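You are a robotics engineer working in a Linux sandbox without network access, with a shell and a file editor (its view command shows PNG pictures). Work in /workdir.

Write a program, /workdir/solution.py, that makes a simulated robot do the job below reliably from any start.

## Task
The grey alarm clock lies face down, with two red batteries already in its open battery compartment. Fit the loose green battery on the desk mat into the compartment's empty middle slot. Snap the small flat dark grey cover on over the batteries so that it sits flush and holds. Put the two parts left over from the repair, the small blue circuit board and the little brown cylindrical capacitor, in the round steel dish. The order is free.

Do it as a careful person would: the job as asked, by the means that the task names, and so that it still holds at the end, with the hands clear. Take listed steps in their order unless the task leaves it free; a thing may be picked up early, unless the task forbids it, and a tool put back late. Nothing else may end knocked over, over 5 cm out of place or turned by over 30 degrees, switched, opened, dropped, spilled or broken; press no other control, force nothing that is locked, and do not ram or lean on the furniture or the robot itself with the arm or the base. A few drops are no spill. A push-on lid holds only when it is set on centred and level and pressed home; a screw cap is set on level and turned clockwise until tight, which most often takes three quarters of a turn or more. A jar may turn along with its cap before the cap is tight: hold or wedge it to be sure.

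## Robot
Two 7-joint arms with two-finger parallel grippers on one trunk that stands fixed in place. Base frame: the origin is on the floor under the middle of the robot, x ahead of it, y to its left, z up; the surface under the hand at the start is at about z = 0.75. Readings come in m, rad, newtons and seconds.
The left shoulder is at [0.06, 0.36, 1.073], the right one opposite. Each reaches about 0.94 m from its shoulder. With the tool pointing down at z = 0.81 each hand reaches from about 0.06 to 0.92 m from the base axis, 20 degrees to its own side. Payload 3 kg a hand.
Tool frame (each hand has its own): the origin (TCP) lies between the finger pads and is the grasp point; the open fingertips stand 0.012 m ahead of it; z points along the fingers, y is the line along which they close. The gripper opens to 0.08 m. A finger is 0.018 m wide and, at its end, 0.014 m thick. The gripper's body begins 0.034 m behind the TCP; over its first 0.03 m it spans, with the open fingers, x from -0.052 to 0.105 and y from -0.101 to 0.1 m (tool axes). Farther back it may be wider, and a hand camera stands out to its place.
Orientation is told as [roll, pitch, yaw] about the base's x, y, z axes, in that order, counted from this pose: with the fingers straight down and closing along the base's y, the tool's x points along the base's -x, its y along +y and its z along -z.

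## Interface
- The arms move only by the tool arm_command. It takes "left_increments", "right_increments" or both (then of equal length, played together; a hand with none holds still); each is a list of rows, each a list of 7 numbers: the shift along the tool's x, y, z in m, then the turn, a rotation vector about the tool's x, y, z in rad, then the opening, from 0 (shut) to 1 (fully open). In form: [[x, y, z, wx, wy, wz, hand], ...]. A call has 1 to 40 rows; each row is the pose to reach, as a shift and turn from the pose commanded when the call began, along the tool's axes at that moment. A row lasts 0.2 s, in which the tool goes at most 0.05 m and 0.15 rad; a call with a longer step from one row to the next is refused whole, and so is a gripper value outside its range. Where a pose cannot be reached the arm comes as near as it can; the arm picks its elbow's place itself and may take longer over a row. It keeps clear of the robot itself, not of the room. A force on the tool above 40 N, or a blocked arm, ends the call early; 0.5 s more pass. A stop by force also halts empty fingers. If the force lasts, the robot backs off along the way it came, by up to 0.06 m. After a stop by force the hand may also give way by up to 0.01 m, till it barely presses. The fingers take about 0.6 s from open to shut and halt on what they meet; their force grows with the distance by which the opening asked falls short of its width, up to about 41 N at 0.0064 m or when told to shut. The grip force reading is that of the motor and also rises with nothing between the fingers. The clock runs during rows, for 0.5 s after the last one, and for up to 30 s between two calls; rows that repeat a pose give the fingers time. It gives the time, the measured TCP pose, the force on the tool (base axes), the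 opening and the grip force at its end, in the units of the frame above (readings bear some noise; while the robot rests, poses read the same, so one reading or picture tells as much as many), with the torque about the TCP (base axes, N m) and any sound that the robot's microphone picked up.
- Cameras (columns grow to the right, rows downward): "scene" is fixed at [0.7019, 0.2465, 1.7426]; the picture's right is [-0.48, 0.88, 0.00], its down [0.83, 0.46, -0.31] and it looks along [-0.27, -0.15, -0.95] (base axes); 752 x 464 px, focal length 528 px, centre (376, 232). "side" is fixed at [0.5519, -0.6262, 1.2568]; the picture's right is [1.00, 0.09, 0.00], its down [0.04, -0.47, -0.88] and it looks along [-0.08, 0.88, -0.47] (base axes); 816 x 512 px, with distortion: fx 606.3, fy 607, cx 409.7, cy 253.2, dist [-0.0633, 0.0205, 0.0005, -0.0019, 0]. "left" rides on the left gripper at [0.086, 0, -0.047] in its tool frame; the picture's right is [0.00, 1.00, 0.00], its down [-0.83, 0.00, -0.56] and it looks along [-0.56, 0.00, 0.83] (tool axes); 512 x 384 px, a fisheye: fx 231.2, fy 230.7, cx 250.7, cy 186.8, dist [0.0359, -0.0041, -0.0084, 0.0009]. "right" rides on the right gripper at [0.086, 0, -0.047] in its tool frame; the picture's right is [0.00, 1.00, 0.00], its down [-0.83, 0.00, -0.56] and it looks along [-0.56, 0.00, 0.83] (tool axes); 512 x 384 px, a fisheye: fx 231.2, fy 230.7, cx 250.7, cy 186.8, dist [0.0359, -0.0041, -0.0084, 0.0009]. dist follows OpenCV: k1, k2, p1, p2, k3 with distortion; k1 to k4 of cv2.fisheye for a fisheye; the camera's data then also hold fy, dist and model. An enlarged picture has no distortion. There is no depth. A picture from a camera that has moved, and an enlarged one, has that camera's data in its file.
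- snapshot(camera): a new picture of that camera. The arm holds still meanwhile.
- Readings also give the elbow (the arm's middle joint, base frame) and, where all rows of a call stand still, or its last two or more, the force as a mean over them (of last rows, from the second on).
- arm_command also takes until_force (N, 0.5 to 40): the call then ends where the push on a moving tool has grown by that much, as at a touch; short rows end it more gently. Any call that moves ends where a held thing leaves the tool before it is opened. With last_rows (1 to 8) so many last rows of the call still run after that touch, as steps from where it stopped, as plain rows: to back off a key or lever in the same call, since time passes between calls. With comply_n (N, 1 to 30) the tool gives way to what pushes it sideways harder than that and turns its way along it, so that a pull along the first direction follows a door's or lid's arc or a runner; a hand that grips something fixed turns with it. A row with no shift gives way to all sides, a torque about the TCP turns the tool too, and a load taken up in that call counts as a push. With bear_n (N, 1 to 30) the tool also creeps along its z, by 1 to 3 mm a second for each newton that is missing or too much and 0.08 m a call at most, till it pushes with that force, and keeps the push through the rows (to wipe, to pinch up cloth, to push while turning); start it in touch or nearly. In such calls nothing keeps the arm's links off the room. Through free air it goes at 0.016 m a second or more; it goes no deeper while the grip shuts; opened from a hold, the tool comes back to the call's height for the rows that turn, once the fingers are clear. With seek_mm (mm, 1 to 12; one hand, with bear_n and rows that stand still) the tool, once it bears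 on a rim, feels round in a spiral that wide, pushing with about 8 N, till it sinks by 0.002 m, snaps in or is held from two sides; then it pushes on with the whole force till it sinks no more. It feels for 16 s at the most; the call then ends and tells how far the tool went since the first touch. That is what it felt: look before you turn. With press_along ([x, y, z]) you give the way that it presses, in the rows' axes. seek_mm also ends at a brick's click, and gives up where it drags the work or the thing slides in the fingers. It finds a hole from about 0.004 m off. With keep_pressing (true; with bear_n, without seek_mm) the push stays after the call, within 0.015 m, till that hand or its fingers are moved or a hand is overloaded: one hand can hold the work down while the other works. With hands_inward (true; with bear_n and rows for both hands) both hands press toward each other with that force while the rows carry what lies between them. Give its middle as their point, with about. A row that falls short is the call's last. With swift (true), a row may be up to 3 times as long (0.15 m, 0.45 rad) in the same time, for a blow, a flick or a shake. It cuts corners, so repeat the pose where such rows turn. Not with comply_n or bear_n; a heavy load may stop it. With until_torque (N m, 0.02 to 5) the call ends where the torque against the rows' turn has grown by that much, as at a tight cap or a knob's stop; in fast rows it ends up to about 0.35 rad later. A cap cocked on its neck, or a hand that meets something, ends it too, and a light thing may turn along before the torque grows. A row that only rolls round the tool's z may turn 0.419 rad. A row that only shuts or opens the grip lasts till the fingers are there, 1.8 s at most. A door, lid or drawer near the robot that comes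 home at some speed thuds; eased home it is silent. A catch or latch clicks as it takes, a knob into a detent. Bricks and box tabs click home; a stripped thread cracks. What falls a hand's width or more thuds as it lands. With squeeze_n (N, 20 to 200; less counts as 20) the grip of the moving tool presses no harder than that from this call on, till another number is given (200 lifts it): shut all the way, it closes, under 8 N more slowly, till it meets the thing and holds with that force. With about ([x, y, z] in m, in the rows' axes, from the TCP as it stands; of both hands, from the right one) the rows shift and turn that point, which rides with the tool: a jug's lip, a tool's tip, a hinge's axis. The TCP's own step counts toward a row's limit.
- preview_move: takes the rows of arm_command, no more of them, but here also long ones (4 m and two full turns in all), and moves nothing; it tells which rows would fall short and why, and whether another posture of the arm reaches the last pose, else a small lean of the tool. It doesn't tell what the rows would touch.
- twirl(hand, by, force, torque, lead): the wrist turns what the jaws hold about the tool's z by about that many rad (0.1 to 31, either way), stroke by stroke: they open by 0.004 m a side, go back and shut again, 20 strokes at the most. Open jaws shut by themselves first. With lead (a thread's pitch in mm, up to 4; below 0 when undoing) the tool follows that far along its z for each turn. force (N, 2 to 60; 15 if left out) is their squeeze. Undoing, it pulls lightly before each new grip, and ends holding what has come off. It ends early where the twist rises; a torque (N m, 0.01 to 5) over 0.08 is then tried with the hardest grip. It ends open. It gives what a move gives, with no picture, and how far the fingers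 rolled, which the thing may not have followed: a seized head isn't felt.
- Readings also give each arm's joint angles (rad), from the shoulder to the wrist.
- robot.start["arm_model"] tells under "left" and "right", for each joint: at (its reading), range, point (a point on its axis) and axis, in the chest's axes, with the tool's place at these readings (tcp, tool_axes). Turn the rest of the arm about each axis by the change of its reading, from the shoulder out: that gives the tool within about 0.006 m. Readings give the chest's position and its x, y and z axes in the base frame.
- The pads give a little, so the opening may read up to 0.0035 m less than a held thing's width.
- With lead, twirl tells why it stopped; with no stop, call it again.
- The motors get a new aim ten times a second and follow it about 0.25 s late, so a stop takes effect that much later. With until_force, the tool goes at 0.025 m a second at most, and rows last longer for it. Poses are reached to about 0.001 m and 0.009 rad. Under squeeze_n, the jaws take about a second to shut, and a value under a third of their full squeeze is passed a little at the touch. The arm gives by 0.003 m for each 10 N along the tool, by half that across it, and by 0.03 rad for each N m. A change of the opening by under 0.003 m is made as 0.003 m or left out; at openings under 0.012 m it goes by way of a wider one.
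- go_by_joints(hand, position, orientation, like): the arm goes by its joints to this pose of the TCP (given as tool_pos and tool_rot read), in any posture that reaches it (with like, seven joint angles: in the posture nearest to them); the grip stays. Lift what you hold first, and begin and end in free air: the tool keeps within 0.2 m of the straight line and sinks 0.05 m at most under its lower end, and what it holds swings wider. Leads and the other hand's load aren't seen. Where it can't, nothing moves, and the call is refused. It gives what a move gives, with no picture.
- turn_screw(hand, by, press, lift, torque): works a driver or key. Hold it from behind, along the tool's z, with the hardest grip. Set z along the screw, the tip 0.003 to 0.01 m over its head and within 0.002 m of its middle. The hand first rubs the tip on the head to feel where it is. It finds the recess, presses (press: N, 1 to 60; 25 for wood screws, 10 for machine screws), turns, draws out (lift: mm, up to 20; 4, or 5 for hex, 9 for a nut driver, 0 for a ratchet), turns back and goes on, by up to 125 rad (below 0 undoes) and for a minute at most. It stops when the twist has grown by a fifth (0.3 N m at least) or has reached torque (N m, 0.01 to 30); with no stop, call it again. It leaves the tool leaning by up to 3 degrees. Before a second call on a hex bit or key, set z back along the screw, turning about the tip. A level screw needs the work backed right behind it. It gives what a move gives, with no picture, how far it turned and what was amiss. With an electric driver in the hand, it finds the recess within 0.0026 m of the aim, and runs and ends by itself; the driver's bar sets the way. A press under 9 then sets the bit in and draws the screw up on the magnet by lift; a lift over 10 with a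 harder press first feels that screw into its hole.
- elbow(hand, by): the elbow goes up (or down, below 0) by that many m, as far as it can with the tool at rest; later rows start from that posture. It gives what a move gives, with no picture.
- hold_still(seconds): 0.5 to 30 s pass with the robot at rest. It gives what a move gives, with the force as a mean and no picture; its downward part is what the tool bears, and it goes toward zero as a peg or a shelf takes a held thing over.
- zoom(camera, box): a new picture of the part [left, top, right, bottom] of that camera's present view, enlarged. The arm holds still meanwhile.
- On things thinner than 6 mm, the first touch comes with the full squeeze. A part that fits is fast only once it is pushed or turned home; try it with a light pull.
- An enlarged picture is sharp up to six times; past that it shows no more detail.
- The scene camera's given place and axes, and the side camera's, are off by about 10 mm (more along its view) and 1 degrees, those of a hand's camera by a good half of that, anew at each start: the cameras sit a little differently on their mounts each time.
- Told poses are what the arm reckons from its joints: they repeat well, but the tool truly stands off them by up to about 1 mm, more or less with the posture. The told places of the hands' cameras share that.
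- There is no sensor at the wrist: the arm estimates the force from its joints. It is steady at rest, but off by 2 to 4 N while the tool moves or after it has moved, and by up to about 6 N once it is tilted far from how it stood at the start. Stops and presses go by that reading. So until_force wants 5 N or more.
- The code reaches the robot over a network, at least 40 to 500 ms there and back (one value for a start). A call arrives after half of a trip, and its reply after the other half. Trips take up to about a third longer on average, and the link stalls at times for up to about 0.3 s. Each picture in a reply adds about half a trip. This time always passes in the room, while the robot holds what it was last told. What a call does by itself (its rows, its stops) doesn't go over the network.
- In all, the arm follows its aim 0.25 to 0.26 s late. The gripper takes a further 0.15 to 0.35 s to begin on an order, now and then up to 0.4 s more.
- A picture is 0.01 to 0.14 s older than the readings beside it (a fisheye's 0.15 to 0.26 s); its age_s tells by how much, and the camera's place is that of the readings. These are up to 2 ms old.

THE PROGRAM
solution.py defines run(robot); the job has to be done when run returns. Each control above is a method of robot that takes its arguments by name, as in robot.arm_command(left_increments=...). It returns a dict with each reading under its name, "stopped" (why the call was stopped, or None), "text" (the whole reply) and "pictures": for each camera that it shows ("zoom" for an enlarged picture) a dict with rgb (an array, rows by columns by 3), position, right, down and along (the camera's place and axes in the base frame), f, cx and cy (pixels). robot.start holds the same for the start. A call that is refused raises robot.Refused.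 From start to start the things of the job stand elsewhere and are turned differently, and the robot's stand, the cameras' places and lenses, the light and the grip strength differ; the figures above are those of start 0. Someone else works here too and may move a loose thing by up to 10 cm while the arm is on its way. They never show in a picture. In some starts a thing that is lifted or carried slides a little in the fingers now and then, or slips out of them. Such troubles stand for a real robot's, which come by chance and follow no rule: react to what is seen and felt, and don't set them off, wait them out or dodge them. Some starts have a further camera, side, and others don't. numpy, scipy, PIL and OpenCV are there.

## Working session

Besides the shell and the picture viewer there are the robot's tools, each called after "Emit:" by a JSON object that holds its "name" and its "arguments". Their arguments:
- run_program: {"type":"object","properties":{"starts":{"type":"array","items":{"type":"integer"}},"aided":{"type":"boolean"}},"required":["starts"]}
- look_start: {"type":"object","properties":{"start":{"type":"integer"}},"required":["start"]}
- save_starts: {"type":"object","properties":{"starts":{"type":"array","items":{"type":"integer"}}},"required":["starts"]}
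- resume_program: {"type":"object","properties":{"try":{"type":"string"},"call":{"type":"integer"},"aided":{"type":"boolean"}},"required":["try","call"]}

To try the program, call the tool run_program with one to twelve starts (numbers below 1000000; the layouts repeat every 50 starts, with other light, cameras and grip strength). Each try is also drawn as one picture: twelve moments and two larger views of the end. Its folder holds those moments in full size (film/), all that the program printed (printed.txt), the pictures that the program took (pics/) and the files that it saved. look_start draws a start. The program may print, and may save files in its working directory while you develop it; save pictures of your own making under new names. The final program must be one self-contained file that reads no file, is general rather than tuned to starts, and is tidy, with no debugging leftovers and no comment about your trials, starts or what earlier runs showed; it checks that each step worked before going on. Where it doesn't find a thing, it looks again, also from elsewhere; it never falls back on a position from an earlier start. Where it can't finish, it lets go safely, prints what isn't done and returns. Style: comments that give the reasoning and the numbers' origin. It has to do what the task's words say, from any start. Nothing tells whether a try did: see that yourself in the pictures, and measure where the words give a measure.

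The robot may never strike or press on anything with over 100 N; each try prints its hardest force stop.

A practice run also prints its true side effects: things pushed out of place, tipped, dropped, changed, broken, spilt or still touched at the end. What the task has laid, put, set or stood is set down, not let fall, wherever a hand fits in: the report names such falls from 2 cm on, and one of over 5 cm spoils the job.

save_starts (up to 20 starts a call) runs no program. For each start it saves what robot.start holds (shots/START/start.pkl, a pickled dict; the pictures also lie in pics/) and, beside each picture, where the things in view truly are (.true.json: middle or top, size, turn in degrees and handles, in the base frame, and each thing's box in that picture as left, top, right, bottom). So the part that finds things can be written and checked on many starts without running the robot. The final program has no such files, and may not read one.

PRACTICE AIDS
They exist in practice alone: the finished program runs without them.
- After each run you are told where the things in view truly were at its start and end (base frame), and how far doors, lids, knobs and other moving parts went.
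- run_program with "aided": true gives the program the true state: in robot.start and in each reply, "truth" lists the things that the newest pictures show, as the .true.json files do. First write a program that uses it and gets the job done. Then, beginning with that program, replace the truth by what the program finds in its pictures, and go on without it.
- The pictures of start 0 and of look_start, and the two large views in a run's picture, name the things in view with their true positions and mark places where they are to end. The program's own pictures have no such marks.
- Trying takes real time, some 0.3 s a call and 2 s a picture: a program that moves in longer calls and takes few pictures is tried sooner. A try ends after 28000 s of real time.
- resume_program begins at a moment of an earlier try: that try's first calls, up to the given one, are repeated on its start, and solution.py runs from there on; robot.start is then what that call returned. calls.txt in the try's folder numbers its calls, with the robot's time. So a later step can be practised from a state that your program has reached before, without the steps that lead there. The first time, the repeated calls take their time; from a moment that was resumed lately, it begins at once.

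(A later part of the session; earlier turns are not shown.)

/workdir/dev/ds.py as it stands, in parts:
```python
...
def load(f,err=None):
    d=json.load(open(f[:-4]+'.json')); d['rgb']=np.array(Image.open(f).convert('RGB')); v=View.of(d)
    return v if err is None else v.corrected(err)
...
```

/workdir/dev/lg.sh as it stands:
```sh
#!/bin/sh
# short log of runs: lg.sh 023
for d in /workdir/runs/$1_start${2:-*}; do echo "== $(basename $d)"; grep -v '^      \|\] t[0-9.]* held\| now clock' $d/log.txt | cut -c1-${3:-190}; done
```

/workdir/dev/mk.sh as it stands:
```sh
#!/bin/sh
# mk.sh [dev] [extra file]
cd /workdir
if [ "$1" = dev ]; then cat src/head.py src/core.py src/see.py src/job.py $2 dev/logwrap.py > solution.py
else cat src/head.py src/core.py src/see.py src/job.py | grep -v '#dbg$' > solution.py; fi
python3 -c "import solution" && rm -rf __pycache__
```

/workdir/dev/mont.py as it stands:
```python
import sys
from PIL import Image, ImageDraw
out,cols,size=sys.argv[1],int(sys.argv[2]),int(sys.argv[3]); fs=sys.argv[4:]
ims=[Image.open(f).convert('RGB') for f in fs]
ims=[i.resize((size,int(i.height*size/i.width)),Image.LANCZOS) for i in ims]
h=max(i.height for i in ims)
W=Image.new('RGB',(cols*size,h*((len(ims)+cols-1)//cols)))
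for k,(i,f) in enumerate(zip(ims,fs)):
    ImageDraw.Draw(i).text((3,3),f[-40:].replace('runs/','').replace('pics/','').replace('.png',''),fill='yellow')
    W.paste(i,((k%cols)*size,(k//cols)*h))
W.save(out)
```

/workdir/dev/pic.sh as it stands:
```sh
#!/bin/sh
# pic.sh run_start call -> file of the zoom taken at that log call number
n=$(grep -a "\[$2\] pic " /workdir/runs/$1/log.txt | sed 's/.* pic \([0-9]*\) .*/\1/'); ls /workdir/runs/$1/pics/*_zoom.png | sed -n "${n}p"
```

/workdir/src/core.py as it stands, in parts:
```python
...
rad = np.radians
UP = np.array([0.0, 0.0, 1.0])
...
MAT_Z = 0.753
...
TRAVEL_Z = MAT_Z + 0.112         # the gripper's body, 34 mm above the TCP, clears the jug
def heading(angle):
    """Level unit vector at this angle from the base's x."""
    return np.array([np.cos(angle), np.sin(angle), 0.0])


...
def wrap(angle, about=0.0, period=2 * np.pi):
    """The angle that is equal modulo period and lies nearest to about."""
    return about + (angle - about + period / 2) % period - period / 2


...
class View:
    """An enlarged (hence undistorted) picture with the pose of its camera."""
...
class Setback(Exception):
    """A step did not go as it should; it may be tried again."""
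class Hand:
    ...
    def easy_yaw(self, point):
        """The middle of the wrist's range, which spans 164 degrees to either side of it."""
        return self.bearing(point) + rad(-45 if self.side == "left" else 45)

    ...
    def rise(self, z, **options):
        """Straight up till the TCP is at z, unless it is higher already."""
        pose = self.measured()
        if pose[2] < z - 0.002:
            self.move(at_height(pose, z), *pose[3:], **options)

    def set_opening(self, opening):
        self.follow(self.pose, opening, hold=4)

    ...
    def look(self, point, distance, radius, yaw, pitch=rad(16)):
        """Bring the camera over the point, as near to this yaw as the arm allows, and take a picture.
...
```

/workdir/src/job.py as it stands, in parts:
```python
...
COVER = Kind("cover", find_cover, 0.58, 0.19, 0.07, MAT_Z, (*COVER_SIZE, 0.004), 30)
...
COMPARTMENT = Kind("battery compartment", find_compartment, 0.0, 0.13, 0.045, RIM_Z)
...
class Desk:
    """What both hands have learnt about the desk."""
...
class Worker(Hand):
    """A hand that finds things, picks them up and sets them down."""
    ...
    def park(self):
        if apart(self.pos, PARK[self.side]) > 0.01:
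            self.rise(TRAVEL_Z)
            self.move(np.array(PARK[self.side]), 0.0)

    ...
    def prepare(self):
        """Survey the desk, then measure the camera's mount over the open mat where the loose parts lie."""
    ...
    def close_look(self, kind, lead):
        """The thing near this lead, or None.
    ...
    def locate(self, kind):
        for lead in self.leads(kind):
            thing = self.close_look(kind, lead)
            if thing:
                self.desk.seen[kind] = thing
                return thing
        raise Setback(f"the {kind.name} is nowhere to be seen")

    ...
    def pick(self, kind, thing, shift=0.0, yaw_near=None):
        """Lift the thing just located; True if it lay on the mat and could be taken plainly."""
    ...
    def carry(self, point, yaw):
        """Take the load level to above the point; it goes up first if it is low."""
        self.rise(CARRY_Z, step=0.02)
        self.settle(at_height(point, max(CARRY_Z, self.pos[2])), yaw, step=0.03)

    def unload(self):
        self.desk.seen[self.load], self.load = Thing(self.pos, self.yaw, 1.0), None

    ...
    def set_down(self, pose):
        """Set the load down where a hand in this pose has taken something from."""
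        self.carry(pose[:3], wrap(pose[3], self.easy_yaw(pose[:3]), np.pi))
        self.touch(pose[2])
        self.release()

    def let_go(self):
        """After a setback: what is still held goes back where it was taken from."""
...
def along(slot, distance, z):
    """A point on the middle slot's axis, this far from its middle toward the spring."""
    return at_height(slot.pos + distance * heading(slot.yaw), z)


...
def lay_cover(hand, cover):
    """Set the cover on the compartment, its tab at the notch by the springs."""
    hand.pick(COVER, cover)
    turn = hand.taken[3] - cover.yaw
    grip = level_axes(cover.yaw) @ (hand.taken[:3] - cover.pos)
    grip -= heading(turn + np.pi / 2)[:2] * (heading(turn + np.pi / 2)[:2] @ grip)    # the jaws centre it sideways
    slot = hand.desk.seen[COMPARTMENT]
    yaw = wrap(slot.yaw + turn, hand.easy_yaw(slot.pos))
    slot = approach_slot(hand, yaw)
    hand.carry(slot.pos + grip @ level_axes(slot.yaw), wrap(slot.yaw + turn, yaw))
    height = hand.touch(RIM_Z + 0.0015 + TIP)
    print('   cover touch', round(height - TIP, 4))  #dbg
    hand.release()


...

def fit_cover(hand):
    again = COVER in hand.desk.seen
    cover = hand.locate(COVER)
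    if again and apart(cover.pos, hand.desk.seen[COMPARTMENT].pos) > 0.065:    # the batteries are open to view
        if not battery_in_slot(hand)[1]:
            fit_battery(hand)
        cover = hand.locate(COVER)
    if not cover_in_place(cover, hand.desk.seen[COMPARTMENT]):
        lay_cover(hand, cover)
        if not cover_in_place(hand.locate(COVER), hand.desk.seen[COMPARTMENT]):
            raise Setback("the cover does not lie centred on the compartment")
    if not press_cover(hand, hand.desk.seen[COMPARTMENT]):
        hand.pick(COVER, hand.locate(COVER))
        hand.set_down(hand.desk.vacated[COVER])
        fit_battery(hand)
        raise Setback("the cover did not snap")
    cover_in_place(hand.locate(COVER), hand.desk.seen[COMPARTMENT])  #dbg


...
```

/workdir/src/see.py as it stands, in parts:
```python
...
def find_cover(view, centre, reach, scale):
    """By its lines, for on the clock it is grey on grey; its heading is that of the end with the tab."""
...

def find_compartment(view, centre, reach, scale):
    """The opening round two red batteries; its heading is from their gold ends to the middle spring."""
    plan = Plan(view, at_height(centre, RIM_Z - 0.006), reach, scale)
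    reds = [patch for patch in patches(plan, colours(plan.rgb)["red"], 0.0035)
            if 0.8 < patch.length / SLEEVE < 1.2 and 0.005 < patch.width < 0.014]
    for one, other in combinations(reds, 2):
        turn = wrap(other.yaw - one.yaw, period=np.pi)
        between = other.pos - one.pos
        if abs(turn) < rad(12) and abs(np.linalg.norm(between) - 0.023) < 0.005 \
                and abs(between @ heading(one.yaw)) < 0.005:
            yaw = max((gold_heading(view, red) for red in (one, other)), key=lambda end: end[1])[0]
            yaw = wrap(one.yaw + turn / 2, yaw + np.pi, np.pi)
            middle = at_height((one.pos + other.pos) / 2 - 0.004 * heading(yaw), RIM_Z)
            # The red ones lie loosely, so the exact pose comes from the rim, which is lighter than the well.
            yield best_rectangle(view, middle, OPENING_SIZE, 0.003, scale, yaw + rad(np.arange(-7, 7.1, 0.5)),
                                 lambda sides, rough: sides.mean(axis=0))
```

```bash
cd /workdir; for s in 26 27 103 104 105 106 107 108; do dev/lg.sh 025 $s 150 | grep -v "mount\|now bat\|  touch 0.753\|grasp .* True\| fit " | sed 's/np.float64//g; s/array//g'; done | cut -c1-140 | head -230
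```

```text
== 025_start26
[30]    glance circuit board (([3.9, 2.8, 0. ]), (-0.2), 0.84)
[38]    glance dish (([ 4.,  1., 28.]), (0.0), 0.23)
[39]    dish floor 0.0006
[55]    glance capacitor (([-0.3,  0.2,  6.6]), (-0.0), (0.91))
[63]    glance dish (([ 4.,  3., 28.]), (0.0), 0.29)
[64]    dish floor 0.0004
[106]    glance battery (([2.3, 0.3, 0. ]), (-0.5), 0.97)
[114]    glance battery compartment (([-0.1, -0.1,  0. ]), (-0.7), 0.84)
[119]    lay short 0.0002
[125]    battery [-1.4 -0.5] -2.0
[139]    battery [ 0.1 -0.4] -2.0
[144]    press 0.7969 0.7969 [1.2 1.  0. ]
[159]    battery [ 0.1 -0.8] -0.6
[164]    press 0.7902 0.7895 [-1.6 -0.3  8.3]
[168]    battery [-0.2 -0.7] -0.3
[171]    cover [192.9  22.4] 4.9 0.756 0.83
[176]    glance cover (([-0.3,  0.9,  0. ]), (0.0), 0.68)
[184]    glance battery compartment (([ 0.2, -0.1,  0. ]), (0.4), 0.81)
[187]    cover touch 0.794
[192]    cover [-0.6  0.1] -0.4 0.7934 0.83
    [202] ODD bear<press_cover<fit_cover<attempt ['heard: snap']
[202]    snap snap 26 [-0.8  0.2 19.1] 0.7952 0.7935
[204]    after 0.794
    [205] t341.9 now cov [0.605, 0.226, 0.794] -95.0 0 [0.792, 0.796] from [0.607, 0.225, 0.796] rise<press_cover<fit_cover<attempt
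[208]    cover [0.2 1.3] -0.4 0.7926 0.83
calls 218 pics 49 t 370.2 cpu 17
== 025_start27
[29]    glance circuit board (([0.6, 4.9, 0. ]), (-0.2), 0.92)
[38]    glance dish (([-4., -1., 28.]), (0.0), 0.29)
[39]    dish floor 0.0006
[55]    glance capacitor (([-2. ,  1.3,  8.4]), (-0.6), (0.79))
[63]    glance dish (([ 4.,  4., 28.]), (0.0), 0.21)
[64]    dish floor 0.0012
[107]    glance battery (([0. , 2.1, 6.8]), (-0.4), 0.93)
[109]    touch 0.754
    [113] t200.0 SLID bat [-10.7   0.9   8.2  -0.1   0.    0.3   9.2] [0.546, 0.246, 0.806] [0.801, 0.811] settle<carry<approach_slot<lay_ba
[116]    glance battery compartment (([ 0.2, -0.3,  0. ]), (-0.3), 0.64)
[121]    lay short -0.0003
[127]    battery [-1.1  1.1] -5.4
[141]    battery [-0.3  1.2] -4.9
[146]    press 0.7978 0.7978 [-0.3 -0.1  1.6]
[161]    battery [0.  0.2] -1.4
[167]    press 0.7912 0.7908 [-2.8 -0.1 13.7]
[171]    battery [-0.2 -0.3] -0.1
[174]    cover [197.4  20.2] 4.3 0.756 0.82
[178]    glance cover (([0. , 0.3, 0. ]), (-0.5), 0.69)
[180]    touch 0.7543
[186]    glance battery compartment (([0. , 0.1, 0. ]), (0.5), 0.78)
[189]    cover touch 0.7945
[194]    cover [ 0.7 -0.1] -0.3 0.7952 0.84
    [203] ODD bear<press_cover<fit_cover<attempt ['heard: snap']
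[203]    snap snap 23 [-5.   0.3 18.3] 0.7959 0.7944
[205]    after 0.7948
[209]    cover [ 0.6 -0.6] -0.3 0.7934 0.83
calls 219 pics 49 t 390.0 cpu 17
== 025_start103
[30]    glance circuit board (([ 2.9, -3.5,  0. ]), (0.0), 0.93)
[38]    glance dish (([ 7.,  2., 28.]), (0.0), 0.26)
[40]    dish floor 0.0007
[56]    glance capacitor (([-0.8,  2.4,  9.3]), (2.4), (0.91))
[64]    glance dish (([ 5.,  1., 28.]), (0.0), 0.31)
[66]    dish floor 0.0004
[108]    glance battery (([-0.1,  1.5,  5.8]), (-0.7), 0.94)
[116]    glance battery compartment (([ 0.2, -0.3,  0. ]), (0.0), 0.85)
[121]    lay short -0.0002
[127]    battery [-1.7  0.3] -3.4
[141]    battery [-0.1  0.1] -2.9
[146]    press 0.7968 0.7968 [-2.4 -2.9  1.8]
[161]    battery [-0.  -0.3] -1.5
[166]    press 0.7894 0.7892 [-3.  -1.9  9.6]
[170]    battery [-0.2 -0.9] -0.4
[173]    cover [193.1  20.7] 5.3 0.756 0.83
[178]    glance cover (([0.6, 0.9, 0. ]), (0.0), 0.69)
[186]    glance battery compartment (([ 0.3, -0.3,  0. ]), (-0.1), 0.84)
[189]    cover touch 0.7935
[194]    cover [-0.1 -0.7] -0.6 0.7952 0.83
    [206] ODD bear<press_cover<fit_cover<attempt ['heard: snap']
[206]    snap snap 32 [-3.7 -0.5 24.5] 0.795 0.7935
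[208]    after 0.7939
[212]    cover [-0.3 -0.6] -0.6 0.7934 0.81
calls 223 pics 49 t 363.4 cpu 17
== 025_start104
[29]    glance circuit board (([0.2, 4.1, 0. ]), (0.1), 0.96)
[38]    glance dish (([-1.,  1., 28.]), (0.0), 0.2)
[39]    dish floor 0.0007
[55]    glance capacitor (([ 1.1, -4.3,  9.3]), (8.1), (0.87))
[64]    glance dish (([ 0.,  0., 28.]), (0.0), 0.3)
[65]    dish floor 0.0006
[109]    glance battery (([0.4, 2.9, 7.2]), (-0.1), 0.93)
[118]    glance battery compartment (([0.1, 1.1, 0. ]), (-0.0), 0.65)
[123]    lay short 0.0002
[129]    battery [-0.9 -0.9] -1.3
[143]    battery [-0.2 -1.1] -0.8
[148]    press 0.7975 0.7975 [ 1.3 -0.5 -0.9]
[163]    battery [ 0.1 -0.6] -0.8
[168]    press 0.7896 0.7895 [ 0.  -0.2  7.5]
[172]    battery [-0.2 -1.1] 0.3
[175]    cover [187.5  22.5] 5.9 0.756 0.83
[179]    glance cover (([0. , 0.9, 0. ]), (-0.5), 0.65)
[187]    glance battery compartment (([-0.3,  0.1,  0. ]), (-0.5), 0.67)
[190]    cover touch 0.7938
[195]    cover [ 0.3 -1. ] -0.0 0.7952 0.84
    [205] ODD bear<press_cover<fit_cover<attempt ['heard: snap']
[205]    snap snap 26 [-4.9 -0.8 16.8] 0.7953 0.7938
[207]    after 0.7942
[211]    cover [ 1.3 -1.4] -0.0 0.7952 0.82
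calls 221 pics 49 t 337.2 cpu 18
== 025_start105
[30]    glance circuit board (([4.4, 2.9, 0. ]), (-0.0), 0.94)
[38]    glance dish (([ 3., -3., 28.]), (0.0), 0.25)
[40]    dish floor 0.0007
[56]    glance capacitor (([ 1.9, -4.1, 11.9]), (-0.4), (0.88))
[65]    glance dish (([ 3., -1., 28.]), (0.0), 0.3)
[66]    dish floor 0.0009
[108]    glance battery (([-1.1,  2.6,  0. ]), (0.1), 0.96)
[116]    glance battery compartment (([ 0.1, -0.2,  0. ]), (-0.3), 0.83)
[121]    lay short 0.0001
[127]    battery [-1.2 -0.3] -1.9
[141]    battery [ 0.1 -0.3] -1.7
[146]    press 0.7968 0.7968 [-0.1  2.   1. ]
[161]    battery [-0.2 -0.6] -0.2
[166]    press 0.7893 0.7891 [-1.3  3.9 11. ]
[170]    battery [-0.2 -1. ] -0.1
[173]    cover [194.1  19.9] 4.4 0.756 0.82
[177]    glance cover (([0.3, 0.6, 0. ]), (0.0), 0.68)
[185]    glance battery compartment (([0.3, 0.5, 0. ]), (-0.1), 0.81)
[188]    cover touch 0.7936
[193]    cover [-0.7 -1.8] -0.0 0.7944 0.81
    [203] ODD bear<press_cover<fit_cover<attempt ['heard: snap']
[203]    snap snap 26 [-5.1  2.7 20.1] 0.7951 0.7935
[205]    after 0.7939
[209]    cover [-0.6 -2.7] -0.0 0.7926 0.81
calls 219 pics 49 t 368.9 cpu 18
== 025_start106
    [6] t8.0 JUMP pcb [0.573, -0.24, 0.757] -163.0 0 [0.753, 0.761] from [0.616, -0.2, 0.757] look<calibration_views<prepare<attempt
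    [8] t9.2 JUMP pcb [0.544, -0.267, 0.757] -164.0 0 [0.753, 0.761] from [0.573, -0.24, 0.757] rise<look<calibration_views<prepare<attempt
[46]    glance circuit board (([4.2, 0.7, 0. ]), (0.1), 0.94)
[54]    glance dish (([ 6.,  3., 28.]), (0.0), 0.24)
[56]    dish floor 0.0012
[72]    glance capacitor (([ 0.4, -2.4,  8.8]), (0.3), (0.87))
    [78] t103.4 SLID cap [10.6 -0.6  7.4 -0.2  0.  -0.3 11.4] [0.68, -0.133, 0.809] [0.803, 0.816] settle<carry<put_in_dish<attempt
[81]    glance dish (([ 4.,  1., 28.]), (0.0), 0.32)
[82]    dish floor 0.0009
[125]    glance battery (([1.8, 2.1, 0. ]), (-0.5), 0.96)
[133]    glance battery compartment (([-0.1,  0.5,  0. ]), (0.3), 0.85)
[138]    lay short -0.0003
[144]    battery [-1.3 -0.5] -1.5
[158]    battery [-0.1 -0.3] -1.9
[163]    press 0.7969 0.7969 [1.2 0.5 0.3]
[178]    battery [-0.1 -0.6] -0.5
[183]    press 0.7899 0.7894 [-2.3  2.3  8.3]
[187]    battery [-0.3 -1.1] -0.4
[190]    cover [194.4  16.7] 2.7 0.756 0.81
[195]    glance cover (([0. , 1.5, 0. ]), (0.5), 0.64)
[203]    glance battery compartment (([1.1, 0.8, 0. ]), (-0.6), 0.86)
[206]    cover touch 0.7939
[211]    cover [ 0.2 -1.1] 0.3 0.7951 0.82
    [220] ODD bear<press_cover<fit_cover<attempt ['heard: snap']
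[220]    snap snap 23 [-4.   1.1 15.8] 0.7955 0.794
[222]    after 0.7943
[226]    cover [ 0.2 -1.6] 0.3 0.7935 0.81
calls 236 pics 57 t 354.2 cpu 18
== 025_start107
[30]    glance circuit board (([ 4. , -0.6,  0. ]), (-0.3), 0.94)
[38]    glance dish (([-3., -2., 28.]), (0.0), 0.25)
[40]    dish floor 0.0002
[69]    glance capacitor (([0.2, 0.4, 5.9]), (-180.0), (0.93))
[77]    glance dish (([ 4.,  0., 28.]), (0.0), 0.26)
[78]    dish floor 0.0005
[121]    glance battery (([0.5, 3. , 7.2]), (0.1), 0.93)
[130]    glance battery compartment (([ 0.1, -0.7,  0. ]), (0.3), 0.73)
[135]    lay short 0.0002
[141]    battery [-1.1  0.4] -3.0
[155]    battery [-0.1  0.3] -2.5
[160]    press 0.7976 0.7976 [ 1.2 -0.6 -0.9]
[175]    battery [ 0.  -0.2] -0.3
[180]    press 0.7901 0.7899 [-1.1  1.4 11.7]
[184]    battery [-0.1 -0.5] -0.4
[187]    cover [196.2  21.4] 5.6 0.756 0.83
[192]    glance cover (([0.3, 0.6, 0. ]), (-0.5), 0.68)
[194]    touch 0.754
[200]    glance battery compartment (([ 0.5, -0. ,  0. ]), (0.0), 0.83)
[203]    cover touch 0.7945
[208]    cover [-0.4  0.1] 0.1 0.7952 0.84
    [217] ODD bear<press_cover<fit_cover<attempt ['heard: snap']
[217]    snap snap 23 [-2.8  1.3 18.9] 0.796 0.7942
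[219]    after 0.7946
[223]    cover [-0.5  0.2] 0.1 0.7934 0.83
calls 233 pics 55 t 363.4 cpu 17
== 025_start108
[30]    glance circuit board (([3.7, 2.3, 0. ]), (-0.3), 0.94)
[38]    glance dish (([ 2.,  0., 28.]), (0.0), 0.21)
[40]    dish floor 0.0006
[56]    glance capacitor (([ 0.4, -1.1,  8.6]), (0.1), (0.92))
[65]    glance dish (([-3., -5., 28.]), (0.0), 0.23)
[67]    dish floor 0.0004
[108]    glance battery (([ 1.8, -2.1,  0. ]), (-0.1), 0.95)
[116]    glance battery compartment (([-0.3,  1. ,  0. ]), (-0.4), 0.79)
[121]    lay short 0.0001
[127]    battery [-1.6 -0.1] -2.3
[141]    battery [-0.  -0.1] -2.3
[146]    press 0.797 0.797 [-1.7  0.7  1.2]
[161]    battery [-0.2 -0.7] -0.4
[166]    press 0.7902 0.7892 [-3.9  0.5 11.8]
[170]    battery [-0.3 -0.8] -0.5
[173]    cover [195.2  21. ] 4.2 0.756 0.81
[177]    glance cover (([0. , 1.5, 0. ]), (0.5), 0.67)
    [183] t277.0 JUMP cov [0.65, 0.428, 0.755] -91.0 0 [0.753, 0.757] from [0.649, 0.47, 0.805] settle<carry<approach_slot<lay_cover<fit_cov
    [183] ODD settle<carry<approach_slot<lay_cover<fit_cover ['stopped in row 3 (left hand): the held thing left the tool; the commanded pos
[183] SETBACK stopped in row 3 (left hand): the held thing left the tool; the commanded pose is now the 
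[190]    battery [-0.2 -0.8] -0.7
[193]    cover [153.1  17.8] 3.6 0.756 0.83
[197]    glance cover (([-0.3,  2.1,  0. ]), (0.0), 0.71)
    [203] t303.9 JUMP cov [0.65, 0.357, 0.791] -93.0 11 [0.783, 0.798] from [0.65, 0.428, 0.805] settle<carry<approach_slot<lay_cover<fit_co
    [203] ODD settle<carry<approach_slot<lay_cover<fit_cover ['stopped in row 5 (left hand): the held thing left the tool; the commanded pos
[203] SETBACK stopped in row 5 (left hand): the held thing left the tool; the commanded pose is now the 
[212]    battery [-0.2 -0.7] -0.3
[215]    cover [81.3 11.4] 1.9 0.7895 0.76
[219]    glance cover (([ -2.4, -43.5, -33.5]), (-90.0), 0.39)
[219] SETBACK the cover is no longer where it was
[224]    battery [-0.2 -0.7] -0.3
[227]    cover [81.1 11.7] 1.9 0.7884 0.75
[231]    glance cover (([ -2.4, -41.7, -32.4]), (-92.5), 0.38)
[232]    touch 0.7863
    [235] t341.8 now cov [0.654, 0.356, 0.791] -94.0 11 [0.783, 0.798] from [0.65, 0.357, 0.791] rise<pick<lay_cover<fit_cover<attempt
    [235] ODD rise<pick<lay_cover<fit_cover<attempt ['stopped in row 1 (left hand): the held thing left the tool; the commanded pose is now 
[235] SETBACK stopped in row 1 (left hand): the held thing left the tool; the commanded pose is now the 
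[240]    battery [-0.2 -0.7] -0.5
[243]    cover [82.9 10.4] 1.7 0.7884 0.75
```

```bash
cd /workdir; dev/lg.sh 025 108 170 | sed -n '/^\[243\]/,$p' | sed 's/np.float64//g; s/array//g'; grep -a "cov " runs/025_start108/log.txt | grep -a "held\|SLID" | cut -c1-130; python3 dev/mont.py tmp/a.png 4 360 $(dev/pic.sh 025_start108 215) $(dev/pic.sh 025_start108 219) $(dev/pic.sh 025_start108 243) $(ls runs/025_start108/pics/*_zoom.png | tail -1)
```

```text
[243]    cover [82.9 10.4] 1.7 0.7884 0.75
[243]    grasp cover [0.6539 0.3556 0.7884] turn 0 open 0.046 True room 0.1 floor 0.792
[247]    glance cover (([0.4, 3.8, 2. ]), (0.5), 0.44)
[248]    touch 0.7864
[254]    glance battery compartment (([-0.5, -0.3,  0. ]), (0.1), 0.85)
    [257] t369.1 now bat [0.657, 0.272, 0.784] -95.0 0 [0.779, 0.789] from [0.654, 0.273, 0.785] touch<lay_cover<fit_cover<attempt
[257]    cover touch 0.7937
[262]    cover [-0.1 -1.6] -0.4 0.7953 0.83
    [274] ODD bear<press_cover<fit_cover<attempt ['heard: snap']
[274]    snap snap 32 [-9.7  1.9 24.7] 0.7953 0.7939
[276]    after 0.7942
[280]    cover [ 0.2 -3.2] 0.1 0.7934 0.82
calls 290 pics 68 t 421.2 cpu 36
    [181] t274.9 held cov [-0.1  0.  10.4  0.2  0.   0.1 39.4] [0.65, 0.47, 0.755] [0.753, 0.757] pick<lay_cover<fit_cover<attempt
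    [182] t276.0 held cov [ 0.4 -0.3 10.6  0.2  0.   0.  39.4] [0.649, 0.47, 0.805] [0.803, 0.807] rise<pick<lay_cover<fit_cover<a
    [201] t301.2 held cov [-0.5  0.  10.7  0.2  0.  -0.1 39.4] [0.65, 0.428, 0.755] [0.753, 0.757] pick<lay_cover<fit_cover<attemp
    [202] t302.3 held cov [ 0.1 -0.1 10.6  0.2  0.  -0.1 39.4] [0.65, 0.428, 0.805] [0.803, 0.807] rise<pick<lay_cover<fit_cover<a
    [234] t341.1 held cov [ 0.8 -0.2 12.7 -0.4 11.   0.5 39.2] [0.65, 0.357, 0.791] [0.783, 0.798] pick<lay_cover<fit_cover<attemp
    [250] t361.5 held cov [-0.1 -0.3 12.1 -0.6 11.  -0.3 39.2] [0.653, 0.356, 0.791] [0.783, 0.798] pick<lay_cover<fit_cover<attem
    [251] t362.2 held cov [-0.3 -0.4 12.1 -0.5 11.  -0.3 39.2] [0.653, 0.356, 0.804] [0.796, 0.811] rise<pick<lay_cover<fit_cover<
    [252] t363.8 held cov [-0.1 -0.1 12.7  0.1 11.   0.2 39.2] [0.651, 0.211, 0.803] [0.796, 0.811] settle<carry<approach_slot<lay
    [253] t364.6 held cov [ 0.   0.4 12.6  0.1 12.  -0.4 39.2] [0.652, 0.209, 0.803] [0.795, 0.811] settle<carry<approach_slot<lay
    [255] t366.2 held cov [ 0.1  0.  12.3 -0.3 11.   0.3 39.2] [0.656, 0.273, 0.805] [0.797, 0.812] settle<carry<lay_cover<fit_cov
    [256] t367.0 held cov [-0.4 -0.  12.8  0.2 11.   0.1 39.2] [0.657, 0.272, 0.803] [0.796, 0.811] settle<carry<lay_cover<fit_cov
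    [257] t369.1 held cov [-0.1 -0.1 10.7  0.2  0.   0.1 39.4] [0.657, 0.272, 0.795] [0.793, 0.797] touch<lay_cover<fit_cover<atte
```

View /workdir/tmp/a.png

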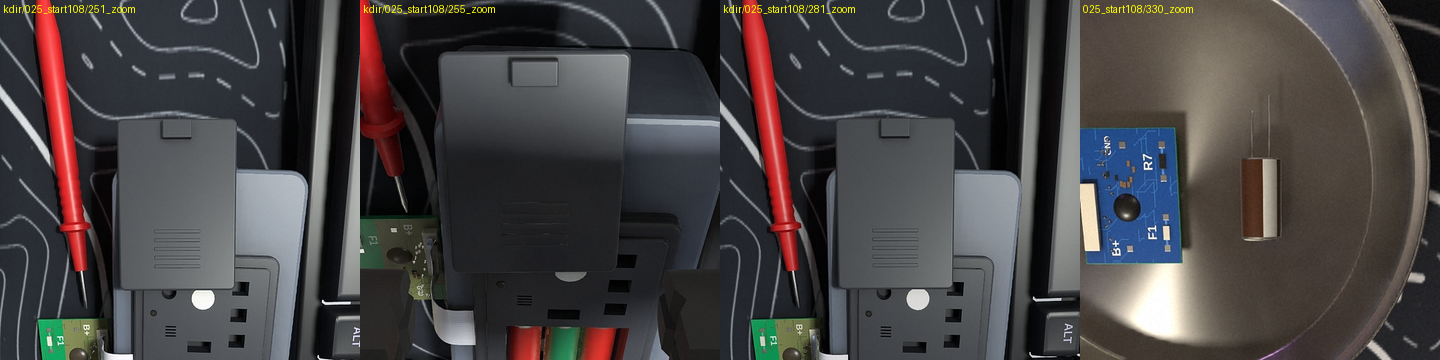

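```bash
cd /workdir; cp src/job.py tmp/job_025.py; python3 - <<'EOF'
def rep(s,a,b):
    assert s.count(a)==1,(s.count(a),a); return s.replace(a,b)
s=open('src/see.py').read()
s=rep(s,'''def find_compartment(''','''def find_leaning_cover(view, centre, facing):
    """The cover where it leans with its face toward the heading facing: the view is turned till that lies level."""
    for tilt in rad([20, 32, 44, 56, 68]):
        turn = Rotation.from_rotvec(-tilt * heading(facing + np.pi / 2)).as_matrix()
        level = View(view.rgb, centre + turn @ (view.position - centre), turn @ view.axes, view.f, view.centre)
        for cover in find_cover(level, centre, 0.04, 0.0004):
            print('   lean', round(np.degrees(tilt)), np.round(centre + turn.T @ (cover.pos - centre), 4), round(np.degrees(cover.yaw)), round(cover.score, 2))  #dbg
            yield cover._replace(pos=centre + turn.T @ (cover.pos - centre))


def find_compartment(''')
open('src/see.py','w').write(s)
s=open('src/job.py').read()
s=rep(s,'''    hand.pick(COVER, cover)
    turn = hand.taken[3] - cover.yaw
''','''    hand.pick(COVER, cover, yaw_near=min(cover.yaw, hand.easy_yaw(cover.pos) + rad(60)))
    turn = hand.taken[3] - cover.yaw
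''') if 0 else s
s=rep(s,'''    hand.pick(COVER, cover)
    turn = hand.taken[3] - cover.yaw
''','''    # With the camera leading the way, the cover stops short over the clock's back, not beyond its far end.
    hand.pick(COVER, cover, yaw_near=hand.easy_yaw(cover.pos) + rad(60))
    turn = hand.taken[3] - cover.yaw
''')
s=rep(s,'''def fit_cover(hand):
    again = COVER in hand.desk.seen
    cover = hand.locate(COVER)
''','''def lay_cover_flat(hand):
    """A cover that slips out at the clock's end comes to lean there; put it back on the mat."""
    slot = hand.desk.seen[COMPARTMENT]
    end = along(slot, 0.115, MAT_Z + 0.02)
    view = hand.look(end, 0.19, 0.07, slot.yaw - np.pi, rad(-14))
    cover = max(find_leaning_cover(view, end, slot.yaw), key=lambda thing: thing.score)
    if cover.score < COVER.least:
        raise Setback("the cover is nowhere to be seen")
    hand.doubted = cover.pos    # a glance would not know it
    hand.pick(COVER, cover._replace(pos=cover.pos - 0.004 * UP))
    hand.set_down(hand.desk.vacated[COVER])


def fit_cover(hand):
    again = COVER in hand.desk.seen
    try:
        cover = hand.locate(COVER)
    except Setback:
        lay_cover_flat(hand)
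        cover = hand.locate(COVER)
''')
open('src/job.py','w').write(s)
EOF
cat > dev/x_lean.py <<'EOF'

def run(robot):
    desk = Desk()
    left, right = Worker(robot, "left", desk), Worker(robot, "right", desk)
    right.park(); left.prepare(); slot = left.locate(COMPARTMENT)
    for a in (0.122, 0.112, 0.104, 0.096, 0.090):
      try:
        print('DROP AT', a)
        cover = left.locate(COVER)
        left.pick(COVER, cover, yaw_near=left.easy_yaw(cover.pos) + rad(60))
        left.carry(along(slot, a, 0), wrap(slot.yaw, left.yaw, np.pi))
        left.set_opening(left.width + 0.008); left.unload(); left.rise(TRAVEL_Z)
        flat = left.close_look(COVER, desk.seen[COVER])
        print('flat', flat)
        if flat is None:
            lay_cover_flat(left)
      except Setback as s:
        print('SETBACK', s); left.let_go()
EOF
dev/mk.sh dev dev/x_lean.py
```

```text
(no output)
```

Emit:
{"name": "run_program", "arguments": {"starts": [103], "aided": true}}

```text
start 103: the program ran to its end; ended at 305 s after 162 calls; force stops 0; side effects: none; picture: runs/026_start103/film.png
truly, at the start (base frame, m): small battery middle [0.545, -0.042, 0.758], turned -85.0 degrees; centre clock battery slot top [0.653, 0.225, 0.779], turned -95.0 degrees; alarm clock middle [0.655, 0.246, 0.772], turned -95.0 degrees; salvaged circuit board middle [0.528, -0.115, 0.757], turned 130.0 degrees; steel parts dish middle [0.73, -0.1, 0.774], turned -90.0 degrees; capacitor middle [0.62, -0.067, 0.759], turned -56.0 degrees; test lead plug middle [0.535, 0.277, 0.787], turned -5.0 degrees; test lead plug middle [0.536, 0.29, 0.787], turned -5.0 degrees; range dial middle [0.531, 0.325, 0.783], turned to 135.0 degrees (shut 0.0, open 270.0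); multimeter middle [0.531, 0.329, 0.766], turned -5.0 degrees; ribbon cable middle [0.617, 0.246, 0.777], its own corners [[0.614, 0.254, 0.762], [0.614, 0.237, 0.762], [0.627, 0.238, 0.788], [0.628, 0.255, 0.788]], 53% lying open; small battery middle [0.641, 0.227, 0.785], turned -92.0 degrees; clock circuit board middle [0.599, 0.24, 0.757], turned -90.0 degrees; test probe middle [0.607, 0.321, 0.759], turned -88.0 degrees; small battery middle [0.664, 0.225, 0.785], turned -92.0 degrees; test probe middle [0.523, 0.151, 0.759], turned 79.0 degrees
truly, at the end (base frame, m): small battery middle [0.545, -0.042, 0.758], turned -85.0 degrees; centre clock battery slot top [0.654, 0.225, 0.779], turned -96.0 degrees; alarm clock middle [0.656, 0.245, 0.772], turned -96.0 degrees; salvaged circuit board middle [0.528, -0.115, 0.757], turned 130.0 degrees; steel parts dish middle [0.73, -0.1, 0.774], turned -90.0 degrees; capacitor middle [0.62, -0.067, 0.759], turned -56.0 degrees; space key middle [0.718, 0.325, 0.782], slid to -0.0 (shut 0.0, open 0.004); alt key middle [0.72, 0.397, 0.782], slid to -0.0 (shut 0.0, open 0.004); battery cover middle [0.664, 0.351, 0.755], turned -93.0 degrees; v key middle [0.737, 0.346, 0.782], slid to -0.0 (shut 0.0, open 0.004); c key middle [0.738, 0.365, 0.782], slid to -0.0 (shut 0.0, open 0.004); b key middle [0.737, 0.327, 0.782], slid to -0.0 (shut 0.0, open 0.004); x key middle [0.738, 0.384, 0.782], slid to -0.0 (shut 0.0, open 0.004); n key middle [0.736, 0.308, 0.782], slid to -0.0 (shut 0.0, open 0.004); test probe middle [0.607, 0.321, 0.759], turned -88.0 degrees; sys key middle [0.721, 0.421, 0.782], slid to -0.0 (shut 0.0, open 0.004)
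truly, parts that move: range dial turns from 0 (shut) to 270 (open) degrees: 135 at the start, 135 to 135 on the way, 135 at the end; sys key slides from 0 (shut) to 4 (open) mm: -0 at the start, -0 to -0 on the way, -0 at the end; alt key slides from 0 (shut) to 4 (open) mm: -0 at the start, -0 to -0 on the way, -0 at the end; ctrl key slides from 0 (shut) to 4 (open) mm: -0 at the start, -0 to -0 on the way, -0 at the end; z key slides from 0 (shut) to 4 (open) mm: -0 at the start, -0 to -0 on the way, -0 at the end; shift key slides from 0 (shut) to 4 (open) mm: -0 at the start, -0 to -0 on the way, -0 at the end; x key slides from 0 (shut) to 4 (open) mm: -0 at the start, -0 to -0 on the way, -0 at the end; c key slides from 0 (shut) to 4 (open) mm: -0 at the start, -0 to -0 on the way, -0 at the end
```

```bash
cd /workdir; dev/lg.sh 026 103 170 | sed 's/np.float64//g; s/array//g' | grep -v "mount\| fit "
```

```text
== 026_start103
[24] DROP AT 0.122
[27]    grasp cover [0.6493 0.4201 0.756 ] turn 0 open 0.046 True room 0.1 floor 0.753
[31]    glance cover (([ 0.3, -0.9,  0. ]), (1.0), 0.66)
[33]    touch 0.7531
    [39] t70.5 JUMP cov [0.664, 0.351, 0.755] -93.0 0 [0.753, 0.757] from [0.665, 0.347, 0.806] set_opening<_run_code<_run_module_as_main
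[42] flat Thing(pos=([0.6634, 0.3505, 0.756 ]), yaw=(1.5184364492350666), score=0.8256068407848095)
[42] DROP AT 0.112
[44]    grasp cover [0.6631 0.3508 0.756 ] turn 0 open 0.046 True room 0.1 floor 0.753
[48]    glance cover (([ 2.9,  3.7, 21.6]), (0.5), 0.27)
[50]    touch 0.7738
[50]    grasp cover [0.6631 0.3508 0.756 ] turn 90 open 0.063 False room 0.1 floor 0.753
[55]    glance cover (([-0.9,  0.3,  0. ]), (0.0), 0.54)
[57]    touch 0.7858
[57]    grasp cover [0.6631 0.3508 0.756 ] turn 20 open 0.055 False room 0.1 floor 0.753
[62]    glance cover (([0. , 0.6, 0. ]), (0.5), 0.71)
[64]    touch 0.7737
[64]    grasp cover [0.6631 0.3508 0.756 ] turn -20 open 0.055 False room 0.1 floor 0.753
[69]    glance cover (([-0.3, -0.9,  0. ]), (0.5), 0.41)
[71]    touch 0.7741
[71] SETBACK the fingers find no room round the cover
[72] DROP AT 0.104
[74]    grasp cover [0.6631 0.3505 0.756 ] turn 0 open 0.046 True room 0.1 floor 0.753
[78]    glance cover (([ 2.8,  3.8, 21.7]), (0.5), 0.27)
[80]    touch 0.774
[80]    grasp cover [0.6631 0.3505 0.756 ] turn 90 open 0.063 False room 0.1 floor 0.753
[85]    glance cover (([-0.3,  0. ,  0. ]), (0.0), 0.55)
[87]    touch 0.7859
[87]    grasp cover [0.6631 0.3505 0.756 ] turn 20 open 0.055 False room 0.1 floor 0.753
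[92]    glance cover (([0.3, 0.9, 0. ]), (0.5), 0.7)
[94]    touch 0.7742
[94]    grasp cover [0.6631 0.3505 0.756 ] turn -20 open 0.055 False room 0.1 floor 0.753
[99]    glance cover (([-0.3, -0.6,  0. ]), (0.0), 0.42)
[101]    touch 0.7737
[101] SETBACK the fingers find no room round the cover
[102] DROP AT 0.096
[104]    grasp cover [0.6634 0.3508 0.756 ] turn 0 open 0.046 True room 0.1 floor 0.753
[108]    glance cover (([ 3.1,  3.5, 21.7]), (0.0), 0.27)
[110]    touch 0.7741
[110]    grasp cover [0.6634 0.3508 0.756 ] turn 90 open 0.063 False room 0.1 floor 0.753
[115]    glance cover (([-1.5,  0.3,  0. ]), (0.0), 0.54)
[117]    touch 0.7861
[117]    grasp cover [0.6634 0.3508 0.756 ] turn 20 open 0.055 False room 0.1 floor 0.753
[122]    glance cover (([0. , 0.3, 0. ]), (0.5), 0.7)
[124]    touch 0.7739
[124]    grasp cover [0.6634 0.3508 0.756 ] turn -20 open 0.055 False room 0.1 floor 0.753
[129]    glance cover (([-0.6, -0.9,  0. ]), (-0.5), 0.42)
[131]    touch 0.7736
[131] SETBACK the fingers find no room round the cover
[132] DROP AT 0.09
[134]    grasp cover [0.6634 0.3508 0.756 ] turn 0 open 0.046 True room 0.1 floor 0.753
[138]    glance cover (([ 2.6,  2.9, 22.1]), (0.5), 0.27)
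[140]    touch 0.7738
[140]    grasp cover [0.6634 0.3508 0.756 ] turn 90 open 0.063 False room 0.1 floor 0.753
[145]    glance cover (([-0.9,  0. ,  0. ]), (0.0), 0.54)
[147]    touch 0.7861
[147]    grasp cover [0.6634 0.3508 0.756 ] turn 20 open 0.055 False room 0.1 floor 0.753
[152]    glance cover (([0. , 0.6, 0. ]), (0.5), 0.69)
[154]    touch 0.774
[154]    grasp cover [0.6634 0.3508 0.756 ] turn -20 open 0.055 False room 0.1 floor 0.753
[159]    glance cover (([-0.6, -1.2,  0. ]), (0.0), 0.42)
[161]    touch 0.774
[161] SETBACK the fingers find no room round the cover
calls 162 pics 33 t 305.2 cpu 45
```

```bash
cd /workdir; python3 dev/mont.py tmp/a.png 3 480 $(dev/pic.sh 026_start103 42) $(dev/pic.sh 026_start103 48) runs/026_start103/pics/002_zoom.png runs/026_start103/pics/004_zoom.png 2>/dev/null || python3 dev/mont.py tmp/a.png 4 380 $(dev/pic.sh 026_start103 42) $(dev/pic.sh 026_start103 48) $(ls runs/026_start103/pics/*_zoom.png | head -2); grep -a "^ *\[\(49\|50\|56\|57\|63\|64\)\] mv" runs/026_start103/log.txt | cut -c1-200
```

```text
      [49] mv touch<pick<_run_code left [0.6632, 0.351, 0.7858] [-0.1  0.1 86.9] w 0.0473 gf 0.1 F [-1.4, -1.0, 3.1] stop
      [50] mv touch<pick<_run_code left [0.663, 0.3505, 0.7858] [-0.1 -0.1 86.9] w 0.0473 gf 0.2 F [0.2, -0.7, 2.7] stop
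      [56] mv touch<pick<_run_code left [0.6631, 0.351, 0.7978] [-0.5  0.  -3. ] w 0.0634 gf 0.0 F [-0.1, -1.2, 1.3] stop
      [57] mv touch<pick<_run_code left [0.6632, 0.3509, 0.7978] [-0.5  0.  -3. ] w 0.0634 gf 0.0 F [0.3, -0.7, 0.9] stop
      [63] mv touch<pick<_run_code left [0.6635, 0.3508, 0.7857] [  0.3   0.  -73. ] w 0.0552 gf 0.1 F [-2.4, -1.9, 2.7] stop
      [64] mv touch<pick<_run_code left [0.6637, 0.3508, 0.7857] [  0.3   0.  -73. ] w 0.0552 gf 0.1 F [-2.2, -1.7, 2.6] stop
```

View /workdir/tmp/a.png

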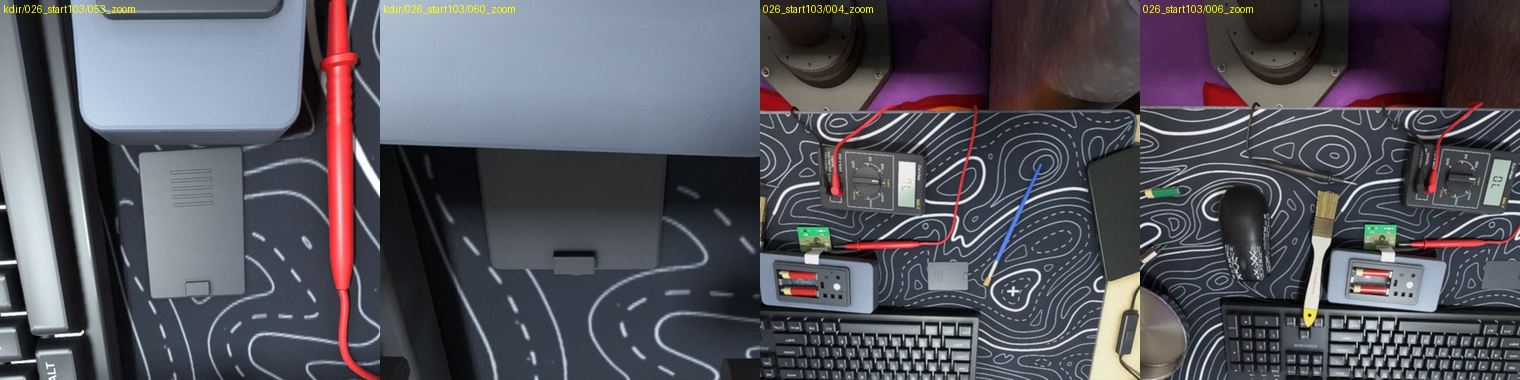

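```bash
cd /workdir; for d in runs/02[1-5]_*; do [ -f $d/log.txt ] && grep -a "SLID\|JUMP" $d/log.txt | sed "s|^|$(basename $d) |" | cut -c1-175; done; python3 - <<'EOF'
import pickle,numpy as np
AT=pickle.load(open('/workdir/tmp/alltruth.pkl','rb'))
names={}
for s,T in AT.items():
    sl=np.array(T['centre clock battery slot']['top']) if 'centre clock battery slot' in T else None
    if sl is None: continue
    for n,t in T.items():
        if 'size' in t and 'centre' in t and 'key ' not in n+' ': names.setdefault(n,[]).append(np.r_[np.array(t['centre'])[:2]-sl[:2],t['size'],t.get('yaw',0),t.get('foot_top_z',[0,0])[1]])
for n,x in names.items(): x=np.array(x); print(n,len(x),np.median(x,0).round(3).tolist(),x[:,:2].std(0).round(3))
EOF
```

```text
023_start0     [34] t48.7 JUMP cap [0.479, 0.046, 0.759] -117.0 0 [0.753, 0.765] from [0.453, 0.037, 0.759] pick<put_in_dish
023_start0     [59] t90.9 SLID cap [ 1.4  9.  15.5 89.9 16.  15.8 24.1] [0.741, -0.091, 0.918] [0.91, 0.926] look<close_look<locate<put_in_dish
023_start0     [61] t92.7 SLID cap [  1.8   9.   15.5 -89.8   1.    0.   24.1] [0.688, -0.042, 0.8] [0.794, 0.807] settle<put_in_dish
023_start0     [122] t192.8 JUMP pcb [0.544, -0.104, 0.757] 132.0 0 [0.753, 0.761] from [0.534, -0.113, 0.757] pick<put_in_dish
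023_start0     [147] t228.1 SLID pcb [ 0.7 -0.2 12.8  0.4 15.  16.3 30.9] [0.735, -0.095, 0.921] [0.912, 0.93] look<close_look<locate<put_in_dish
023_start0     [153] t236.9 JUMP pcb [0.733, -0.036, 0.771] 96.0 0 [0.767, 0.775] from [0.72, -0.036, 0.778] rise<look<close_look<locate<put_in_dish
023_start0     [241] t370.6 SLID bat [-9.8  0.3  9.   0.2  3.   0.1  9. ] [0.593, 0.251, 0.806] [0.8, 0.812] lay_battery<fit_battery
023_start2     [36] t55.2 JUMP cap [0.621, -0.082, 0.759] 41.0 143 [0.751, 0.768] from [0.627, -0.085, 0.804] settle<put_in_dish
023_start2     [55] t84.5 SLID cap [  9.8   0.5  12.6  -0.1 135.   -0.1  11.2] [0.703, -0.093, 0.804] [0.796, 0.813] settle<put_in_dish
023_start2     [83] t134.5 SLID pcb [ 0.6 -0.1  9.  -0.2  0.   0.1 31. ] [0.748, -0.099, 0.808] [0.804, 0.812] settle<put_in_dish
023_start34     [43] t61.2 SLID cap [ 8.4  0.2 14.5  0.2  0.  -0.4 11.2] [0.654, -0.145, 0.801] [0.795, 0.807] settle<put_in_dish
023_start49     [58] t84.8 JUMP pcb [0.534, -0.112, 0.757] -9.0 0 [0.753, 0.761] from [0.483, -0.12, 0.757] settle<pick<put_in_dish
023_start49     [59] t85.6 JUMP pcb [0.575, -0.105, 0.757] -11.0 0 [0.753, 0.761] from [0.534, -0.112, 0.757] settle<pick<put_in_dish
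023_start9     [36] t49.0 JUMP cap [0.539, -0.061, 0.759] -105.0 0 [0.753, 0.765] from [0.528, -0.052, 0.803] settle<put_in_dish
023_start9     [51] t73.0 JUMP cap [0.581, -0.056, 0.759] -125.0 0 [0.753, 0.765] from [0.539, -0.061, 0.759] pick<put_in_dish
023_start9     [98] t142.9 SLID pcb [ 0.2  0.4 11.7 -0.1  0.  -0.4 31. ] [0.648, -0.098, 0.805] [0.801, 0.809] settle<put_in_dish
023_start9     [148] t226.8 SLID bat [11.3 -0.6 11.6 -0.1 10.   0.1  9. ] [0.553, 0.224, 0.804] [0.795, 0.812] lay_battery<fit_battery
023_start9     [234] t366.8 JUMP cov [0.559, 0.224, 0.795] -93.0 0 [0.793, 0.797] from [0.551, 0.42, 0.805] settle<fit_cover
024_start0     [235] t363.7 JUMP cov [0.603, 0.262, 0.794] -96.0 0 [0.792, 0.796] from [0.598, 0.212, 0.806] settle<carry<lay_cover<fit_cover<attempt
024_start10     [124] t193.7 SLID bat [11.  -0.9  7.5 -0.2  1.   0.   9.1] [0.598, 0.175, 0.809] [0.804, 0.814] settle<carry<approach_slot<lay_battery<fit_battery
024_start27     [125] t196.3 SLID bat [-9.8  0.6  8.4 -0.3  1.   0.   9.2] [0.56, 0.297, 0.808] [0.803, 0.813] settle<carry<approach_slot<lay_battery<fit_battery
024_start9     [6] t8.4 JUMP dish [0.612, -0.158, 0.774] -90.0 0 [0.753, 0.795] from [0.63, -0.1, 0.774] look<calibration_views<prepare<attempt
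024_start9     [46] t64.6 JUMP pcb [0.487, -0.142, 0.757] 130.0 0 [0.753, 0.761] from [0.376, -0.131, 0.807] settle<carry<put_in_dish<attempt
025_start106     [6] t8.0 JUMP pcb [0.573, -0.24, 0.757] -163.0 0 [0.753, 0.761] from [0.616, -0.2, 0.757] look<calibration_views<prepare<attempt
025_start106     [8] t9.2 JUMP pcb [0.544, -0.267, 0.757] -164.0 0 [0.753, 0.761] from [0.573, -0.24, 0.757] rise<look<calibration_views<prepare<attempt
025_start106     [78] t103.4 SLID cap [10.6 -0.6  7.4 -0.2  0.  -0.3 11.4] [0.68, -0.133, 0.809] [0.803, 0.816] settle<carry<put_in_dish<attempt
025_start108     [183] t277.0 JUMP cov [0.65, 0.428, 0.755] -91.0 0 [0.753, 0.757] from [0.649, 0.47, 0.805] settle<carry<approach_slot<lay_cover<fit_cover
025_start108     [203] t303.9 JUMP cov [0.65, 0.357, 0.791] -93.0 11 [0.783, 0.798] from [0.65, 0.428, 0.805] settle<carry<approach_slot<lay_cover<fit_cover
025_start27     [113] t200.0 SLID bat [-10.7   0.9   8.2  -0.1   0.    0.3   9.2] [0.546, 0.246, 0.806] [0.801, 0.811] settle<carry<approach_slot<lay_battery<fit_battery
small battery 50 [-0.128, -0.33, 0.044, 0.01, 0.01, 12.5, 0.763] [0.044 0.064]
alarm clock 50 [0.002, 0.021, 0.15, 0.07, 0.039, -95.0, 0.792] [0. 0.]
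salvaged circuit board 50 [-0.114, -0.391, 0.042, 0.032, 0.008, 5.5, 0.761] [0.049 0.028]
steel parts dish 50 [0.077, -0.33, 0.15, 0.146, 0.042, -84.5, 0.795] [0.018 0.02 ]
capacitor 50 [-0.079, -0.274, 0.043, 0.012, 0.012, -51.5, 0.765] [0.045 0.032]
test lead plug 44 [-0.118, 0.052, 0.021, 0.009, 0.015, -5.0, 0.795] [0.    0.007]
plastic jug 15 [0.031, -0.588, 0.17, 0.127, 0.136, -10.0, 0.886] [0. 0.]
multimeter 33 [-0.122, 0.104, 0.068, 0.126, 0.026, -5.0, 0.779] [0. 0.]
ribbon end tab 1 [-0.041, 0.02, 0.017, 0.001, 0.003, -90.0, 0.764] [0. 0.]
test probe 26 [-0.046, 0.096, 0.112, 0.013, 0.013, -88.0, 0.767] [0.035 0.072]
clock circuit board 30 [-0.054, 0.014, 0.042, 0.032, 0.008, -90.0, 0.761] [0. 0.]
flat brush 9 [-0.024, -0.069, 0.178, 0.027, 0.008, 171.0, 0.796] [0. 0.]
computer mouse 4 [-0.056, -0.164, 0.064, 0.124, 0.04, -91.0, 0.793] [0. 0.]
```

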